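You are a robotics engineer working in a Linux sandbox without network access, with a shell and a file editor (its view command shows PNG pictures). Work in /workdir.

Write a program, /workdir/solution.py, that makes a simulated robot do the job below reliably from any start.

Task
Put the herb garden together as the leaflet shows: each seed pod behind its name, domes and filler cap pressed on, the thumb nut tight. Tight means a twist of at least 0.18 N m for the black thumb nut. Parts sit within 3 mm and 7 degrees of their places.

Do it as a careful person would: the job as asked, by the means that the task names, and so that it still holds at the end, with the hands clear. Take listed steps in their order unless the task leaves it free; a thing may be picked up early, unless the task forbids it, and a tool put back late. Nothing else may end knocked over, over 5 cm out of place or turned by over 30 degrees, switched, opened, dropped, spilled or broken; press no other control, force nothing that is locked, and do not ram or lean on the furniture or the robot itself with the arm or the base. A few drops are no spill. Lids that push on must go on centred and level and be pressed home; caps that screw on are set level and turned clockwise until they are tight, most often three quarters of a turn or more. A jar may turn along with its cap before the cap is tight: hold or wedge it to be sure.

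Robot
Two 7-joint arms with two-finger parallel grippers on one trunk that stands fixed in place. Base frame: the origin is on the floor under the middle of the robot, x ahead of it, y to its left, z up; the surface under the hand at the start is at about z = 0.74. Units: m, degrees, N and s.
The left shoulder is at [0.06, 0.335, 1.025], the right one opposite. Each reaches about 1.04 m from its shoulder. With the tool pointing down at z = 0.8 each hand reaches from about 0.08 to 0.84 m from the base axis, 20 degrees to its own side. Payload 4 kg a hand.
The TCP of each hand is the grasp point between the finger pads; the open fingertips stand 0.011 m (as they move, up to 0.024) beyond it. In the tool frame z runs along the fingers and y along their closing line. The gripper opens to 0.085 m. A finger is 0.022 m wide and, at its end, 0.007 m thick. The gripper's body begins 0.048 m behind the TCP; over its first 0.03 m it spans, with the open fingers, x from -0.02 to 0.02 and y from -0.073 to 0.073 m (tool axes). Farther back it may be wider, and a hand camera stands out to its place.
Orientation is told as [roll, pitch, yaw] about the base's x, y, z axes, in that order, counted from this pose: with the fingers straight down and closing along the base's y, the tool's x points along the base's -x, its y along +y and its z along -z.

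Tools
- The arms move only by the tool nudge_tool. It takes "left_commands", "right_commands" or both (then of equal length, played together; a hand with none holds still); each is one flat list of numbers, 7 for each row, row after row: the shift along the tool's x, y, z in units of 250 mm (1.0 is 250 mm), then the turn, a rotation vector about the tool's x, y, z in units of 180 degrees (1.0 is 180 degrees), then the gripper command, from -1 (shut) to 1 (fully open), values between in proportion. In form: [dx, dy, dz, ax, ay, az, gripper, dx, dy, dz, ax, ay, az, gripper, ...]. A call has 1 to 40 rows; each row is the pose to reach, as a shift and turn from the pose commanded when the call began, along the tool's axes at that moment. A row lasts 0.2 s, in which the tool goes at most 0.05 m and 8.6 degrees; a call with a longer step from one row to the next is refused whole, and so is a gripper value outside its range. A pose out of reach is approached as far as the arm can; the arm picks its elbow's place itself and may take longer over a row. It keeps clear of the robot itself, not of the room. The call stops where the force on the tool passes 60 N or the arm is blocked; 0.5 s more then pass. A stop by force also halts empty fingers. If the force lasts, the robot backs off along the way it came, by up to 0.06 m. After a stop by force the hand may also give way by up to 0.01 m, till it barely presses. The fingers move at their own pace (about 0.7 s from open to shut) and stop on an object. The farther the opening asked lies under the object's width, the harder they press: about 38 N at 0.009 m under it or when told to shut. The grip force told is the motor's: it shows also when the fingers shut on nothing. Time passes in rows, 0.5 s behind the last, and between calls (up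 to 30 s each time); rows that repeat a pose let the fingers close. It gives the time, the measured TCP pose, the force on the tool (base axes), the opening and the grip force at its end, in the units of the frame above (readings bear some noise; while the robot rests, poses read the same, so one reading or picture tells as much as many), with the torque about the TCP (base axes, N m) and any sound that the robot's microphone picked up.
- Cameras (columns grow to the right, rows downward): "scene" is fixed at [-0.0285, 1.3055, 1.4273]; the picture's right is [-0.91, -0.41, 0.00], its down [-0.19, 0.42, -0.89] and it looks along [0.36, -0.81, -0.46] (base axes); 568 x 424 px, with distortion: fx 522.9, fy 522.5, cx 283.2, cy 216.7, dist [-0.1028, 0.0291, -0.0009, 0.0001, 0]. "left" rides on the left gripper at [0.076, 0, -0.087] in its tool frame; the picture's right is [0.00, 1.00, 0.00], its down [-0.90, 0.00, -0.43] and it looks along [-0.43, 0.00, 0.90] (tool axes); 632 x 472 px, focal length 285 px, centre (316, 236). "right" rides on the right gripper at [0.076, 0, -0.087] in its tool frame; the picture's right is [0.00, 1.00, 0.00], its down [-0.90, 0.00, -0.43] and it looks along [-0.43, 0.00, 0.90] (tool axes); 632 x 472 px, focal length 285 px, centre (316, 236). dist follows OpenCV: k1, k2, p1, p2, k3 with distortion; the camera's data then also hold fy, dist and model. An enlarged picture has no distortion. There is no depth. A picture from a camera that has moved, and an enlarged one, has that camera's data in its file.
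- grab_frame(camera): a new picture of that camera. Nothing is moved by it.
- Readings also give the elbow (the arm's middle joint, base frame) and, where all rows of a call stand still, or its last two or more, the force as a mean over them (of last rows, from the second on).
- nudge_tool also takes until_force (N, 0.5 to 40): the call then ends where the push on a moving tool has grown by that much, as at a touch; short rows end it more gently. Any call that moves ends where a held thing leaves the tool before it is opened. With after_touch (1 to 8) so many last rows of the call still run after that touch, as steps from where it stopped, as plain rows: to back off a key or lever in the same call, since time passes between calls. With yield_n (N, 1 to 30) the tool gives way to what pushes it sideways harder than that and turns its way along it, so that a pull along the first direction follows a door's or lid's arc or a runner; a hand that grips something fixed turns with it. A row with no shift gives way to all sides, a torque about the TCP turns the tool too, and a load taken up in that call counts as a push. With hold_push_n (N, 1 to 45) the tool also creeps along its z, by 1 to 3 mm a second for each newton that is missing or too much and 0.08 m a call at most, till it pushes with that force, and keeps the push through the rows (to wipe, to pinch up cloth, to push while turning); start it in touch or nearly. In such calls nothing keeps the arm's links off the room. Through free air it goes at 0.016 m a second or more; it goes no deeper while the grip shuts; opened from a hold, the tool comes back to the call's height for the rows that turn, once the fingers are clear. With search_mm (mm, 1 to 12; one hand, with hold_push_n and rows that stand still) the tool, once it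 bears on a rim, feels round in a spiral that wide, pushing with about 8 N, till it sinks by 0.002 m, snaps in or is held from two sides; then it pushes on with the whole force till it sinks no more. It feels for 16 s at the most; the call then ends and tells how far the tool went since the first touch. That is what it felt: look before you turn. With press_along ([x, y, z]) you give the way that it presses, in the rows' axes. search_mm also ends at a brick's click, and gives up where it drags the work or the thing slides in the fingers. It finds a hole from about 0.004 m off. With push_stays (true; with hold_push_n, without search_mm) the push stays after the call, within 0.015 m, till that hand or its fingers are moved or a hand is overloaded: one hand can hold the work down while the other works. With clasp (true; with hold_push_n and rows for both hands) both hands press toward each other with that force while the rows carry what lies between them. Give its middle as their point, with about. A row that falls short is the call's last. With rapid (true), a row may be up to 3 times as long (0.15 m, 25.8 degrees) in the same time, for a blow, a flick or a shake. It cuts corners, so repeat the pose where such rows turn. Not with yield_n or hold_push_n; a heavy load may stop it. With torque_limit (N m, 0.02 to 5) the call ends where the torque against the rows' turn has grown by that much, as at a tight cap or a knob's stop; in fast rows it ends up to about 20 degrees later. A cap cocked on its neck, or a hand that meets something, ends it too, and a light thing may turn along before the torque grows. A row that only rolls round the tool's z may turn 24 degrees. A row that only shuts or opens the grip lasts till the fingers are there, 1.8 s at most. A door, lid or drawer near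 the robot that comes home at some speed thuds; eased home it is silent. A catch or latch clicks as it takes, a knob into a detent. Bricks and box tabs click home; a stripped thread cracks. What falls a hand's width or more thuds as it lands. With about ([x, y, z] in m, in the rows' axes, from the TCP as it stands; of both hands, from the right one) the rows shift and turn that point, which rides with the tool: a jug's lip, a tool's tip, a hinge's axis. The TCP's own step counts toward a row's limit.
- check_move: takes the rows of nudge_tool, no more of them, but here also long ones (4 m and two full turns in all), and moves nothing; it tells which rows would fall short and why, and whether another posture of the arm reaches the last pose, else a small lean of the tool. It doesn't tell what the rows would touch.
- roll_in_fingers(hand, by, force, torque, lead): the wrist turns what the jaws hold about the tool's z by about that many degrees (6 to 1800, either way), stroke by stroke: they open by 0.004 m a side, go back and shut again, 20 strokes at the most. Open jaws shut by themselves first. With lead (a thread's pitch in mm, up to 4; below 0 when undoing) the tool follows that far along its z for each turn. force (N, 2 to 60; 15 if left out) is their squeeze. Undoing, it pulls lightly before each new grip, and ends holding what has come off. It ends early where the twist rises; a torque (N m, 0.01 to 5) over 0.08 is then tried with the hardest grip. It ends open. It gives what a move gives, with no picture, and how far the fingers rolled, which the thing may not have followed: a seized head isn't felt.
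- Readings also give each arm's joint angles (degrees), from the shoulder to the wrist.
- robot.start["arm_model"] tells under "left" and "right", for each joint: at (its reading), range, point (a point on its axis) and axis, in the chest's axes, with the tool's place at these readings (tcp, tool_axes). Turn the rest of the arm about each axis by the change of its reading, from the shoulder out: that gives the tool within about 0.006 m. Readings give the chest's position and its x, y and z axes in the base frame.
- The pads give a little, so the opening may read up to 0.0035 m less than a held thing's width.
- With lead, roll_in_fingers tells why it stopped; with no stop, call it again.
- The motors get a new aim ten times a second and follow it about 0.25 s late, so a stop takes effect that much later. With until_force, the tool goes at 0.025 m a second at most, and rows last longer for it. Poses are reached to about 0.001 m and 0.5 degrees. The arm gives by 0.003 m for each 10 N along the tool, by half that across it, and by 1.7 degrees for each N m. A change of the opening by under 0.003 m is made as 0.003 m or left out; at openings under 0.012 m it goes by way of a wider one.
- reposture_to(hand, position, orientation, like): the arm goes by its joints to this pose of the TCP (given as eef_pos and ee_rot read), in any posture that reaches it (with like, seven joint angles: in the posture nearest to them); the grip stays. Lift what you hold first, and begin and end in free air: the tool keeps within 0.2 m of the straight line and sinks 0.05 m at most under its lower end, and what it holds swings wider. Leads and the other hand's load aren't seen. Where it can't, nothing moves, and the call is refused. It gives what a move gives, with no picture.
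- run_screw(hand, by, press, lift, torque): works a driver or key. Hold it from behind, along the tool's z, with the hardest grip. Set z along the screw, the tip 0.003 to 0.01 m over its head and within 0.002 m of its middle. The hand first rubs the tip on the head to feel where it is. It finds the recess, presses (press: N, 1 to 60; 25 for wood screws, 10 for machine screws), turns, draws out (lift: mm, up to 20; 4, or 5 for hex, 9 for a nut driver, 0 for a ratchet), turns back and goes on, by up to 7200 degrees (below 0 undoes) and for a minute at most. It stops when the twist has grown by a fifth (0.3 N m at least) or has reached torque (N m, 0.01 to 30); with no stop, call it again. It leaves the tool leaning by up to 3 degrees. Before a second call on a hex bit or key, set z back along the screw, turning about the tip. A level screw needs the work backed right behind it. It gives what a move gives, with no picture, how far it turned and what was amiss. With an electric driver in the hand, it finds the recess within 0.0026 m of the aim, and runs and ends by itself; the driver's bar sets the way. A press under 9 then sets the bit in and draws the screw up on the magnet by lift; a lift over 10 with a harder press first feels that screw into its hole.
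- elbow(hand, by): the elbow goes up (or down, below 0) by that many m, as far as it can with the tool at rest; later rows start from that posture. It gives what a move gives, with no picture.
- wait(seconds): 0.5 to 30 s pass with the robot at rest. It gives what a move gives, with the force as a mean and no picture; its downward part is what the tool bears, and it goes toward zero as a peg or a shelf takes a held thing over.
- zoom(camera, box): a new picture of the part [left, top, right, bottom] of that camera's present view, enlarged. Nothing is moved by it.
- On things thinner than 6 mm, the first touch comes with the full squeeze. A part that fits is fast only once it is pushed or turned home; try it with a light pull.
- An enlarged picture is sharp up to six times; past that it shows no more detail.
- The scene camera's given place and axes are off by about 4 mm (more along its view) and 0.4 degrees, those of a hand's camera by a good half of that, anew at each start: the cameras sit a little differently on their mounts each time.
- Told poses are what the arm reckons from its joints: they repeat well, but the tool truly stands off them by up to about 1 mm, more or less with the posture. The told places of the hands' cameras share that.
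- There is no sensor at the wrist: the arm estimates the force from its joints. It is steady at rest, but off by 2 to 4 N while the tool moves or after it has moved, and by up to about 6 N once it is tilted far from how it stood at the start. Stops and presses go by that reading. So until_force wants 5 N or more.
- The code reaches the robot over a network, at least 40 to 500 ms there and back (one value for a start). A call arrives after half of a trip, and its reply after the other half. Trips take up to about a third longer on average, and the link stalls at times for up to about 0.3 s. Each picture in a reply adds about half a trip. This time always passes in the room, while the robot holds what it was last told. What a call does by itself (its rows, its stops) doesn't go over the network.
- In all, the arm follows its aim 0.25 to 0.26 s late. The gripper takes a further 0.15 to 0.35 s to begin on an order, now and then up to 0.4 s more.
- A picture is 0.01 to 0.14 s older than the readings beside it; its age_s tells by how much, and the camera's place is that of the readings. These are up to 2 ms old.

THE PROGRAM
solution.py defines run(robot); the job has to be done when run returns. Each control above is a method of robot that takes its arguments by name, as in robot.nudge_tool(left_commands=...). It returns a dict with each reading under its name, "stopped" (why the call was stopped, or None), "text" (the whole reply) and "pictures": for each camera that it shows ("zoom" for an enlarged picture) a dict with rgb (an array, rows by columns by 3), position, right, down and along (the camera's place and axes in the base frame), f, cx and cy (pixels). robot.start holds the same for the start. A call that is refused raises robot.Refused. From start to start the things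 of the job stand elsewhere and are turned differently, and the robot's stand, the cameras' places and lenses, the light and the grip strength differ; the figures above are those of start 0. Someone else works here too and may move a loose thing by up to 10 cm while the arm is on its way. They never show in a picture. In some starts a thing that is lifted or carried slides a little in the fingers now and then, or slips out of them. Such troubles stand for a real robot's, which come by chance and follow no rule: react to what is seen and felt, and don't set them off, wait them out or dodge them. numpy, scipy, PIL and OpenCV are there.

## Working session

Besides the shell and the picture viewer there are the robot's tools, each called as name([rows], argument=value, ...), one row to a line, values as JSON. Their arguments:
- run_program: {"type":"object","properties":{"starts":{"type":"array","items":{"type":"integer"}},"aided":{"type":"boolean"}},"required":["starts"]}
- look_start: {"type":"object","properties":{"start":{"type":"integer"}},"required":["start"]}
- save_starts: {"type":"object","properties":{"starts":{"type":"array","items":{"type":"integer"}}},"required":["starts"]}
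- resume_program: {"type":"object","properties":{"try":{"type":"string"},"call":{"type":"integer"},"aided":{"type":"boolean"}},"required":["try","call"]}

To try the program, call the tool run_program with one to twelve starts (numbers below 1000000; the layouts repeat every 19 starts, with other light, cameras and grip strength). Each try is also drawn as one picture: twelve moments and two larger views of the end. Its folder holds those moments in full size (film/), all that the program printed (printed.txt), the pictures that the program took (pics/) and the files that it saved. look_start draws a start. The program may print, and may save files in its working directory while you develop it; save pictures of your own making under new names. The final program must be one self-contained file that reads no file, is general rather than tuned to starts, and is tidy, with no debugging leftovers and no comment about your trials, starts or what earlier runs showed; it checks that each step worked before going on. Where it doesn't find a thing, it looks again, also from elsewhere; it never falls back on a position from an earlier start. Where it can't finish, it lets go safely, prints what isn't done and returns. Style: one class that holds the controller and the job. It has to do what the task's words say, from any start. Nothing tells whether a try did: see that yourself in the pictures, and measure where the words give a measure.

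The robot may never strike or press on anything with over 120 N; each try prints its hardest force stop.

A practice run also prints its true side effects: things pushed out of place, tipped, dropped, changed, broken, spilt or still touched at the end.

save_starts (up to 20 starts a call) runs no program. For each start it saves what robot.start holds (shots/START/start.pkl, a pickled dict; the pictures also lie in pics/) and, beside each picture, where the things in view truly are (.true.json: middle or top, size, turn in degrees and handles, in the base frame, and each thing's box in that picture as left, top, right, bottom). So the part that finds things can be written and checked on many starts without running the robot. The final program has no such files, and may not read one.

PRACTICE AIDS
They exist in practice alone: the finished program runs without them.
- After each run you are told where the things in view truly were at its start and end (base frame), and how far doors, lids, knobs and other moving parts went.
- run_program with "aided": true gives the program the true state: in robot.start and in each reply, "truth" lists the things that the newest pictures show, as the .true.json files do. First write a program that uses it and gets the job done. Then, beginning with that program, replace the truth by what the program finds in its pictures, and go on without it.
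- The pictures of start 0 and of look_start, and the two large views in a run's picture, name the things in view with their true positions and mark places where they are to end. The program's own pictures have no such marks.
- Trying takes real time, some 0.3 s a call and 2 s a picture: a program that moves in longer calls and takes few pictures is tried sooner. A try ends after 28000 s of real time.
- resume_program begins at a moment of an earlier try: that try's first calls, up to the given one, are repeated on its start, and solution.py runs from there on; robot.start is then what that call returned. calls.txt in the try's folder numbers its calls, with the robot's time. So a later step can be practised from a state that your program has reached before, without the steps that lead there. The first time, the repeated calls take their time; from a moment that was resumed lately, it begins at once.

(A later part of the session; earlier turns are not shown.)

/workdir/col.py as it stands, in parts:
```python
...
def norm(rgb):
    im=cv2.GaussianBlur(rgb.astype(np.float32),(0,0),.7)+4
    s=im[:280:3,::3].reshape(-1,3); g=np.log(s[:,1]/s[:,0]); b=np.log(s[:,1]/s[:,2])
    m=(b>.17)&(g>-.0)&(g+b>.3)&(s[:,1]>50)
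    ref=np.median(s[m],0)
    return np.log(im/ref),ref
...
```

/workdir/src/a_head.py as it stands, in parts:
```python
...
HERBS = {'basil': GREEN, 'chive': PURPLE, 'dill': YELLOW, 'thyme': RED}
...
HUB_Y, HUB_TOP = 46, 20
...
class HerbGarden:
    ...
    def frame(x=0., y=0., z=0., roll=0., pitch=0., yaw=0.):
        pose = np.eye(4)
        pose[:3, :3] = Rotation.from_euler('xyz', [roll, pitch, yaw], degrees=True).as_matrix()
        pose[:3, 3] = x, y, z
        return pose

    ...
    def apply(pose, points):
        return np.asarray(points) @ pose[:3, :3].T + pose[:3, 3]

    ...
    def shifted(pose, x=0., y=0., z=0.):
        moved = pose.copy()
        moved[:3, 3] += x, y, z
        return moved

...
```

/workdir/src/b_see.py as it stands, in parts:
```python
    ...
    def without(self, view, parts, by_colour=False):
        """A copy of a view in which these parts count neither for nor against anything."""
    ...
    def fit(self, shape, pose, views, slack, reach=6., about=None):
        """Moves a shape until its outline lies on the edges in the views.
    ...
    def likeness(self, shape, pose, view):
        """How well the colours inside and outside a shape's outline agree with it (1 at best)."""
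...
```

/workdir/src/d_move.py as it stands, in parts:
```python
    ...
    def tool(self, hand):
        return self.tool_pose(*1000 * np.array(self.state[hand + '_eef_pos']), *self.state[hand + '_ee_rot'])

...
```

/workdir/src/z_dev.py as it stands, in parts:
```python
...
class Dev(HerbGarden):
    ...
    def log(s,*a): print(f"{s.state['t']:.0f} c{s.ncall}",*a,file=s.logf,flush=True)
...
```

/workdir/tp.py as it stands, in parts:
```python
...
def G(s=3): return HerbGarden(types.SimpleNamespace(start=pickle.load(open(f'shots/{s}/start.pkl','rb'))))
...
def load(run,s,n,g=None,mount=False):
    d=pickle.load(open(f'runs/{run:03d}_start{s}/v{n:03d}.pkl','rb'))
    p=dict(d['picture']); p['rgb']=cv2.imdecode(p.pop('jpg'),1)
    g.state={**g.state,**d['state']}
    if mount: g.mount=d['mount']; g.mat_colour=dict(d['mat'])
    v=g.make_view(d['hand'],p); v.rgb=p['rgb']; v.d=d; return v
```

```bash
cd /workdir && cat runs/01[2345]_*/log.txt | grep -o "\['heard.*" | sort | uniq -c; cat t19.py; cat tp.py; cat t18.py; python t18.py 2>&1 | tail -30
```

```text
     52 ['heard: snap']
from tp import *
import sys,glob,collections
R=collections.defaultdict(list); N=collections.defaultdict(list)
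for s in map(int,sys.argv[1:]):
    g=G(s%19); L=[l.split() for l in open(f'runs/015_start{s}/log.txt')]; cnt=collections.Counter()
    for i,l in enumerate(L):
        if l[2:3]==['inspect'] and l[3]!='RAISED':
            k=l[3][2:-2]; kk='pod' if k in HERBS else k; n=int(L[i-1][3]); cnt[kk]+=1
            if cnt[kk]>2: continue
            v=load(15,s,n,g,True); P=min([p for q,p,pl in v.d['parts'] if q==k and pl],key=lambda p:np.linalg.norm(p[:2,3]-v.tool[:2,3])); sh=g.shapes['seated '+k]
            if k=='deck':
                t=time.time(); r=g.fit_around(sh,P,v,(6,6,0,0,0,3),21,7); q=g.fit(g.shapes['trough'],r.pose@g.frame(z=-DECK_FOOT),[v],(4,4,0,0,0,1),6)
                T=[t for t in v.d['state']['truth'] if 'deck' in t['name']][0]
                R[k].append(f"{r.match*100:.0f}/{np.linalg.norm(r.pose[:2,3]-np.array(T['centre'][:2])*1000):.1f}/t{q.match*100:.0f}/{np.linalg.norm((q.pose-r.pose)[:2,3]):.1f}"); continue
            r=g.fit(sh,P,[v],(1,1,3,0,0,3*(k in('hood','post'))),5); d=(r.pose-P)[:3,3]
            R[kk].append(f'{r.match*100:.0f}/{np.hypot(*d[:2]):.0f}/{d[2]:.0f}')
            w=load(15,s,n-1,g,True); r=g.fit(sh,P,[w],(1,1,3,0,0,0),5); N[kk].append(f'{r.match*100:.0f}')
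for k,r in R.items(): print(k,*r,'NEG',*N[k])
import pickle,numpy as np,cv2,time,types
from scipy.spatial.transform import Rotation
src=''.join(open('src/'+f).read() for f in('a_head.py','b_see.py','c_find.py','d_move.py','e_job.py'))
exec(src)
def G(s=3): return HerbGarden(types.SimpleNamespace(start=pickle.load(open(f'shots/{s}/start.pkl','rb'))))
def pv(g,f,hand='left',gap=.085):
    p=pickle.load(open(f,'rb'))
    Rc=np.c_[p['right'],p['down'],p['along']]; M=np.array([[0,1,0],[-.9025,0,-.4307],[-.4307,0,.9025]]).T
    R=Rc@M.T; t=np.array(p['position'])-R@[.076,0,-.087]
    g.state=dict(g.state); g.state[hand+'_eef_pos']=t; g.state[hand+'_ee_rot']=Rotation.from_matrix(R@np.diag([-1,1,-1.])).as_euler('xyz',degrees=True); g.state[hand+'_finger_gap']=gap
    v=g.make_view(hand,p); v.rgb=p['rgb']; return v
def draw(g,v,items,sc=1,im=None):
    im=cv2.resize(v.rgb[:,:,::-1],None,fx=sc,fy=sc,interpolation=cv2.INTER_CUBIC) if im is None else im
    for shape,pose in items:
        P,N,C,B=g.outline(g.shapes[shape] if isinstance(shape,str) else shape,pose,v)
        px=g.project(v,P); ok=g.classes_at(v,px)&SEEN>0
        for (a,b),o in zip((px+.5)*sc-.5,ok):
            if abs(a)<5000 and abs(b)<5000: cv2.circle(im,(int(a*8),int(b*8)),7,(255,0,255) if o else (255,255,0),-1,cv2.LINE_AA,3)
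    return im
def cls(v):
    im=np.zeros((*v.classes.shape,3),np.uint8)
    for c,col in((SEEN,(128,0,128)),(MAT,(60,110,60)),(PALE,(230,230,230)),(BLACK,(70,70,70)),(BROWN,(20,60,110)),(WOOD,(100,160,200)),(CLEAR,(255,220,150)),(BLUE,(255,0,0)),(PURPLE,(220,0,160)),(RED,(0,0,255)),(ORANGE,(0,130,255)),(YELLOW,(0,240,255)),(GREEN,(0,255,0))): im[v.classes&c>0]=col
    return im
def tile(ims,n,f='v/m1.png',sc=1):
    ims=[cv2.resize(i,None,fx=sc,fy=sc,interpolation=cv2.INTER_AREA) for i in ims]
    while len(ims)%n: ims.append(ims[0]*0)
    cv2.imwrite(f,np.vstack([np.hstack(ims[i:i+n]) for i in range(0,len(ims),n)]))
def ps(p): return np.r_[p[:3,3],Rotation.from_matrix(p[:3,:3]).as_euler('xyz',degrees=True)].round(2).tolist()
def resid(g,kind,pose,v,reach=2.5):
    shape=g.shapes[kind]; P,N,C,B=g.outline(shape,pose,v); ok=g.classes_at(v,g.project(v,P))&SEEN>0; B=B[ok]
    e=g.edges(shape,pose,v,reach); sc=e.strength*np.exp(-.5*(e.offsets/1.2)**2); k=sc.argmax(1); i=np.arange(len(k)); o=e.offsets[i,k]; good=sc[i,k]>.05
    n=e.normals@pose[:3,:3]; out=[]
    for b in np.unique(B):
        m=good&(B==b)
        if m.sum()<8: continue
        A=np.c_[n[m,0],n[m,1],n[m,0]**2,n[m,1]**2]; x=np.linalg.solve(A.T@A+.05*np.eye(4),A.T@o[m]); out.append(f'{b}:{x.round(1).tolist()}')
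    return ' '.join(out)
def load(run,s,n,g=None,mount=False):
    d=pickle.load(open(f'runs/{run:03d}_start{s}/v{n:03d}.pkl','rb'))
    p=dict(d['picture']); p['rgb']=cv2.imdecode(p.pop('jpg'),1)
    g.state={**g.state,**d['state']}
    if mount: g.mount=d['mount']; g.mat_colour=dict(d['mat'])
    v=g.make_view(d['hand'],p); v.rgb=p['rgb']; v.d=d; return v
import re,sys
run=int(sys.argv[1])
for s in sys.argv[2:]:
    L=open(f'runs/{run:03d}_start{s}/log.txt').read().split('\n')
    i=[k for k,l in enumerate(L) if "'hold_push_n': 5}" in l]
    if not i: continue
    R=[(int(m[1]),float(m[2]),float(m[3]),float(m[4]),float(m[5])) for l in L[i[0]:] if (m:=re.search(r'\. [lr] (\d+) .*?\[\S+, \S+, (\S+)\] .*Tz (\S+) g (\S+) (\S+)',l))]
    out=[]
    for a,b in zip(R,R[1:]):
        if a[4]>5 and b[4]<1: out.append(f"{'H' if a[4]>25 else ''}{(a[2]-b[2])*100:.0f}")
    print(s,*out,'z',R[0][1],R[2][1],R[-4][1],'grip',max(r[4] for r in R))
Traceback (most recent call last):
  File "/workdir/t18.py", line 2, in <module>
    run=int(sys.argv[1])
            ~~~~~~~~^^^
IndexError: list index out of range
```

```bash
cd /workdir && python t18.py 15 21 23 26 27 36 30; for s in 21 23 26 27 36 30; do echo == $s; grep -E "Tz" runs/015_start$s/log.txt | tail -12 | sed -E 's/.*\. [lr] ([0-9]+) .*\] \[[^]]*, ([^],]*)\] F.*Tz (\S+) g (\S+) (\S+).*/\1:\2:\3:\5/' | tr '\n' ' '; echo; done; grep -h "heard" runs/015_start37/calls.txt | head -3; grep -rl thud runs/*/log.txt runs/*/calls.txt runs/*/printed.txt| head
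```

```text
21 0 36 12 -10 13 6 H16 H17 H50 z 975.1 971.5 965.9 grip 36.2
23 2 1 3 2 -3 9 H3 H15 H55 z 973.0 969.6 963.9 grip 44.5
26 3 6 0 1 -3 5 H-1 H22 H58 z 972.8 970.1 964.0 grip 40.2
27 -1 -11 1 12 0 10 H13 H9 H46 z 972.9 969.8 964.0 grip 35.8
36 3 -2 0 3 2 5 H8 H5 H58 z 973.4 969.4 964.3 grip 37.9
30 3 9 -5 0 6 -4 H2 H17 z 973.3 968.8 963.9 grip 38.8
== 21
2:8.2:0.0:34.8 1:7.7:-0.17:0.1 12:-71.9:-0.16:0.1 1:-72.1:-0.18:16.9 12:17.9:0.13:19.5 1:18.1:0.08:35.1 2:13.3:0.07:34.6 2:8.4:0.35:33.5 2:3.6:0.38:33.6 1:3.7:-0.12:0.0 2:2.8:-0.09:0.0 16:118.8:-0.08:0.1 
== 23
12:-54.8:-0.22:0.0 1:-55.1:-0.2:21.1 12:35.2:-0.03:18.3 1:35.1:-0.09:43.2 2:31.0:0.23:43.0 2:25.9:0.32:43.6 2:21.0:0.39:44.4 2:16.1:0.33:44.4 2:11.0:0.34:44.5 1:10.0:-0.21:0.0 2:10.0:-0.25:0.0 15:118.4:-0.24:0.1 
== 26
1:16.8:-0.12:0.0 12:-63.4:-0.02:0.0 1:-63.6:-0.04:19.5 12:26.6:0.11:17.0 1:26.3:0.1:39.2 2:21.8:0.26:39.1 2:16.8:0.29:39.3 2:11.9:0.39:40.2 2:7.3:0.44:40.1 1:7.2:-0.14:0.1 2:6.3:-0.07:0.1 15:118.7:-0.11:0.1 
== 27
2:83.6:0.35:34.8 2:78.6:0.2:34.9 1:78.8:0.11:0.0 12:-1.8:-0.23:0.0 1:-2.0:-0.16:17.4 12:88.3:0.35:17.7 1:88.0:0.4:34.7 2:83.4:0.54:35.6 2:78.7:0.46:35.8 1:78.9:0.0:0.0 2:77.9:0.09:0.1 13:61.6:-0.12:0.2 
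== 36
2:12.1:-0.02:37.5 1:12.1:-0.07:0.1 12:-67.8:0.09:0.0 1:-67.9:0.1:18.9 12:22.3:0.14:18.3 1:22.5:0.1:37.1 2:17.7:0.32:36.4 2:12.7:0.4:36.2 2:8.0:0.45:35.7 1:7.1:-0.13:0.0 2:7.1:-0.22:0.1 15:118.7:0.1:0.1 
== 30
2:81.7:0.12:38.1 2:76.5:0.09:38.6 1:76.5:0.07:0.0 12:-3.8:0.13:0.1 1:-3.9:0.13:17.7 12:86.5:0.39:18.0 1:86.5:0.36:38.2 2:81.7:0.41:38.6 2:76.4:0.35:38.8 1:76.4:0.18:0.0 2:76.4:0.04:0.1 12:61.6:0.08:0.1 
runs/008_start3/printed.txt
```

```bash
cd /workdir && cat > t20.py <<'E'
from tp import *
import sys,glob
for s in map(int,sys.argv[2:]):
    fs=sorted(glob.glob(f'runs/{int(sys.argv[1]):03d}_start{s}/v*.pkl'))[-8:]
    print('==',s)
    for f in fs:
        d=pickle.load(open(f,'rb')); T={t['name'].split()[-1]:t for t in d['state'].get('truth',[])}
        print(f[-8:-4],d['tag'],*[f"{k}{[round(x*1000) for x in T[k]['centre']]} y{T[k]['yaw']} t{T[k]['tilt']}" for k in('trough','post','hood','nut') if k in T])
E
python t20.py 15 21 26 36 | grep -v pick
```

```text
== 21
v108 aim trough[539, -30, 776] y168.0 t0 post[526, -89, 860] y-102.0 t0 hood[544, 1, 973] y168.0 t0
v109 aim trough[539, -30, 776] y168.0 t0 post[526, -89, 860] y-102.0 t0 hood[544, 0, 973] y168.0 t0
v110 inspect trough[539, -30, 776] y168.0 t0 post[526, -87, 861] y-102.0 t1 hood[537, -40, 928] y168.0 t4
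v113 aim trough[539, -30, 776] y168.0 t0 post[526, -87, 861] y-102.0 t1 hood[537, -40, 928] y168.0 t4
v114 aim trough[539, -30, 776] y168.0 t0 post[526, -87, 861] y-102.0 t1 hood[537, -40, 928] y168.0 t4
v115 inspect trough[539, -30, 776] y168.0 t0 post[527, -87, 861] y-102.0 t1 hood[540, -41, 929] y164.0 t1
== 26
v082 aim trough[565, -53, 776] y0.0 t0 post[565, 6, 860] y-90.0 t0 hood[564, -85, 971] y0.0 t0
v083 aim trough[565, -53, 776] y0.0 t0 post[565, 6, 860] y-90.0 t0 hood[564, -85, 970] y0.0 t0
v084 inspect trough[565, -53, 776] y0.0 t0 post[565, 5, 861] y-90.0 t1 hood[566, -43, 928] y0.0 t4
v087 aim trough[565, -53, 776] y0.0 t0 post[565, 5, 861] y-90.0 t1 hood[566, -43, 928] y0.0 t4
v088 aim trough[565, -53, 776] y0.0 t0 post[565, 5, 861] y-90.0 t1 hood[566, -43, 928] y0.0 t4
v089 inspect trough[565, -53, 776] y0.0 t0 post[565, 5, 861] y-90.0 t1 hood[562, -43, 929] y-3.0 t1
== 36
v096 aim trough[569, -17, 776] y89.0 t0 post[509, -16, 860] y-91.0 t0 hood[598, -17, 969] y90.0 t0
v097 aim trough[569, -17, 776] y89.0 t0 post[509, -16, 860] y-91.0 t0 hood[598, -17, 969] y90.0 t0
v098 inspect trough[569, -17, 776] y89.0 t0 post[510, -16, 861] y-91.0 t1 hood[558, -17, 928] y89.0 t4
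v101 aim trough[569, -17, 776] y89.0 t0 post[510, -16, 861] y-91.0 t1 hood[558, -17, 928] y89.0 t4
v102 aim trough[569, -17, 776] y89.0 t0 post[510, -16, 861] y-91.0 t1 hood[558, -17, 928] y89.0 t4
v103 inspect trough[569, -17, 776] y89.0 t0 post[510, -15, 861] y-91.0 t1 hood[558, -18, 929] y86.0 t1
```

```bash
cd /workdir && cat > t19.py <<'E'
from tp import *
import sys,glob,collections
R=collections.defaultdict(list); N=collections.defaultdict(list)
for s in map(int,sys.argv[1:]):
    g=G(s%19); L=[l.split() for l in open(f'runs/015_start{s}/log.txt')]; cnt=collections.Counter()
    for i,l in enumerate(L):
        if l[2:3]==['inspect'] and l[3]!='RAISED':
            k=l[3][2:-2]; kk='pod' if k in HERBS else k; n=int(L[i-1][3]); cnt[kk]+=1
            if cnt[kk]>(4 if kk=='pod' else 2) or k=='deck': continue
            v=load(15,s,n,g,True); P=min([p for q,p,pl in v.d['parts'] if q==k and pl],key=lambda p:np.linalg.norm(p[:2,3]-v.tool[:2,3])); sh=g.shapes['seated '+k]
            if k=='nut': P=g.shifted(P,z=-6)
            if k=='hood': r=g.fit(sh,P,[v],(2,2,1.5,3,1,3),7,P@g.frame(0,HUB_Y,HUB_TOP)); d=g.apply(r.pose,(0,HUB_Y,HUB_TOP))-g.apply(P,(0,HUB_Y,HUB_TOP))
            else: r=g.fit(sh,P,[v],(1,1,3,0,0,3*(k in('hood','post'))),5); d=(r.pose-P)[:3,3]
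            R[kk].append(f'{r.match*100:.0f}/{np.hypot(*d[:2]):.0f}/{d[2]:.0f}/L{100*g.likeness(sh,r.pose,v):.0f}')
            m=max(int(x[3]) for x in L[:i] if x[2:3]==['view'] and x[5]=='aim')
            w=load(15,s,m-(k in('hood','nut')),g,True); 
            if w.d['hold']: w=g.without(w,[Record(kind=k,pose=w.tool@w.d['hold'][1])])
            r=g.fit(sh,P,[w],(1,1,3,0,0,0),5); N[kk].append(f'{r.match*100:.0f}/L{100*g.likeness(sh,r.pose,w):.0f}')
for k,r in R.items(): print(k,*r,'\n   NEG',*N[k])
E
python t19.py 21 23 26 27 30 36 34 37
```

```text
basket 100/1/1/L78 93/1/1/L53 99/1/-0/L78 87/1/1/L55 99/1/0/L69 100/1/0/L58 99/1/0/L54 94/1/0/L36 96/1/0/L58 88/0/0/L34 99/1/-0/L66 90/0/-0/L66 96/0/0/L62 100/1/0/L35 100/1/1/L80 100/0/1/L57 
   NEG 86/L74 76/L89 83/L28 49/L27 94/L44 88/L81 93/L68 48/L42 45/L28 35/L26 55/L54 80/L37 74/L91 84/L93 86/L72 84/L54
pod 100/0/1/L91 100/2/0/L91 100/1/1/L91 100/1/1/L91 100/1/-0/L91 100/1/-0/L91 100/1/2/L91 100/1/0/L91 100/1/-1/L88 98/1/-0/L91 100/1/1/L91 100/1/1/L91 100/1/1/L91 100/1/0/L91 100/1/2/L91 100/0/1/L91 100/1/0/L91 98/1/-0/L91 98/1/1/L91 100/1/-0/L57 100/1/-0/L91 98/1/0/L91 100/1/1/L91 100/1/1/L91 100/2/1/L91 95/0/0/L91 100/1/2/L91 100/1/1/L88 100/1/-1/L91 98/0/-0/L91 100/0/-0/L91 100/1/1/L85 
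   NEG 57/L-27 55/L-27 64/L-27 45/L-27 73/L-27 69/L-27 74/L-27 79/L-27 71/L-27 52/L-27 57/L-27 64/L-27 79/L-27 62/L-27 69/L-27 67/L-27 67/L-27 69/L-27 74/L-27 55/L-27 67/L-27 83/L-27 55/L-27 81/L-27 69/L-27 60/L-27 74/L-27 62/L-27 62/L-27 52/L-27 68/L-27 60/L-27
dome 100/1/2/L21 100/1/1/L54 98/1/1/L41 96/1/2/L62 74/2/4/L35 98/1/0/L49 99/1/1/L23 96/2/1/L31 95/1/1/L24 96/2/0/L45 97/1/0/L35 94/1/0/L39 100/1/1/L50 93/1/1/L54 71/1/4/L45 93/2/0/L31 
   NEG 28/L-49 37/L-16 51/L-51 55/L-13 38/L-16 49/L-54 53/L-42 32/L-62 52/L-49 49/L-60 55/L-5 28/L-56 52/L-47 48/L-48 44/L-49 51/L-52
dipstick 100/1/-1/L91 100/0/1/L88 98/2/-1/L91 100/0/-1/L91 98/0/-1/L91 98/1/-0/L60 100/1/0/L88 
   NEG 0/L-27 12/L-27 14/L-27 5/L-27 0/L-29 22/L-29 10/L-27
post 98/0/0/L0 97/1/2/L0 98/0/2/L0 92/0/-0/L0 100/1/1/L0 95/0/-0/L0 92/5/-4/L0 
   NEG 79/L0 45/L0 19/L0 52/L0 48/L0 65/L0 59/L0
hood 80/5/-0/L41 83/4/-0/L62 79/4/2/L66 87/4/-0/L73 88/4/-1/L77 92/6/1/L72 86/4/-1/L74 19/2/-0/L-67 
   NEG 21/L-50 32/L-47 23/L-53 14/L-55 18/L-64 25/L-67 19/L-54 16/L-75
nut 92/0/1/L77 100/1/0/L91 96/1/-1/L88 96/1/1/L88 96/2/0/L88 100/2/1/L69 
   NEG 47/L-39 42/L-51 34/L-41 42/L-39 39/L-37 53/L-37
cap 91/0/-1/L90 98/1/-3/L91 100/1/-1/L91 100/0/-1/L91 100/0/-1/L91 23/3/-1/L-13 
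   NEG 11/L-27 25/L-27 11/L-27 11/L-27 11/L-27 41/L-27
```

```bash
cd /workdir && sed -i "s|N\[kk\].append(f'{r.match\*100:.0f}/L{100\*g.likeness(sh,r.pose,w):.0f}')|N[kk].append(f'{r.match*100:.0f}/{np.linalg.norm(r.pose-P):.0f}')|; s|R\[kk\].append(f'{r.match|R[kk].append(f'{str(s)+chr(58)+str(n)+chr(61) if r.match<.8 or np.linalg.norm(d)>3.5 else str()}{r.match|" t19.py && python t19.py 21 23 26 27 30 36 34 37 | grep -A1 -E "^(basket|dome|post|hood|cap)" | cut -c1-420; cat vw.py
```

```text
basket 100/1/1/L78 93/1/1/L53 99/1/-0/L78 87/1/1/L55 99/1/0/L69 100/1/0/L58 99/1/0/L54 94/1/0/L36 96/1/0/L58 88/0/0/L34 99/1/-0/L66 90/0/-0/L66 96/0/0/L62 100/1/0/L35 100/1/1/L80 100/0/1/L57 
   NEG 86/35 76/36 83/33 49/30 94/34 88/35 93/34 48/24 45/25 35/13 55/26 80/34 74/31 84/34 86/32 84/33
--
dome 100/1/2/L21 100/1/1/L54 98/1/1/L41 96/1/2/L62 26:55=74/2/4/L35 98/1/0/L49 99/1/1/L23 96/2/1/L31 95/1/1/L24 96/2/0/L45 97/1/0/L35 94/1/0/L39 100/1/1/L50 93/1/1/L54 37:55=71/1/4/L45 93/2/0/L31 
   NEG 28/9 37/5 51/6 55/6 38/4 49/5 53/7 32/8 52/9 49/9 55/7 28/7 52/7 48/6 44/5 51/6
--
post 98/0/0/L0 97/1/2/L0 98/0/2/L0 92/0/-0/L0 100/1/1/L0 95/0/-0/L0 34:79=92/5/-4/L0 
   NEG 79/6 45/5 19/5 52/9 48/4 65/3 59/2
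hood 21:110=80/5/-0/L41 23:84=83/4/-0/L62 26:84=79/4/2/L66 27:95=87/4/-0/L73 30:84=88/4/-1/L77 36:98=92/6/1/L72 34:84=86/4/-1/L74 37:126=19/2/-0/L-67 
   NEG 21/3 32/2 23/1 14/5 18/1 25/2 19/3 16/1
--
cap 91/0/-1/L90 98/1/-3/L91 100/1/-1/L91 100/0/-1/L91 100/0/-1/L91 37:71=23/3/-1/L-13 
   NEG 11/5 25/4 11/4 11/5 11/4 41/3
from tp import *
import sys
# vw.py run start:view ... [scale]
ims=[]; run=int(sys.argv[1])
for a in sys.argv[2:]:
    s,n=map(int,a.split(':')); g=G(s%19); v=load(run,s,n,g,True); d=v.d
    items=[(k if not(k=='deck' and pl) else 'seated deck',p) for k,p,pl in d['parts'] if not(d['hold'] and k==d['hold'][0] and not pl and KIT[k]==1) and k!='leaflet']
    if d['hold']: items.append((d['hold'][0],v.tool@d['hold'][1]))
    items=[(k,p) for k,p in items if ((p[:3,3]-v.pose[:3,3])@v.pose[:3,2])>20]
    im=cv2.resize(draw(g,v,items,1.5),(948,708)); cv2.putText(im,f"{a} {d['tag']}",(5,700),0,.8,(255,255,255),2); ims.append(im)
n=len(ims); tile(ims,1 if n==1 else 2 if n<5 else 3,sc=1 if n<3 else .8 if n<5 else .62)
```

```bash
cd /workdir && python vw.py 15 26:55 37:55 34:79 21:110; grep -E "inspect \(" runs/015_start26/log.txt | sed -n 10p | cut -c1-120;  grep -E "inspect \(" runs/015_start37/log.txt | sed -n 10,11p| cut -c1-120; grep -E "inspect \('post" runs/015_start34/log.txt| cut -c1-120
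```

```text
370 c181 inspect ('dome', 'err[-1.1, 1.0, 0.0] yaw-33.0 tilt0') (6s)
304 c177 inspect ('dome', 'err[1.1, 0.5, 0.0] yaw-46.0 tilt0') (4s)
366 c200 inspect ('dome', 'err[0.1, 2.0, 0.0] yaw-52.0 tilt0') (7s)
583 c281 inspect ('post', 'err[-0.9, -5.3, 0.5] yaw-88.0 tilt0') (14s)
```

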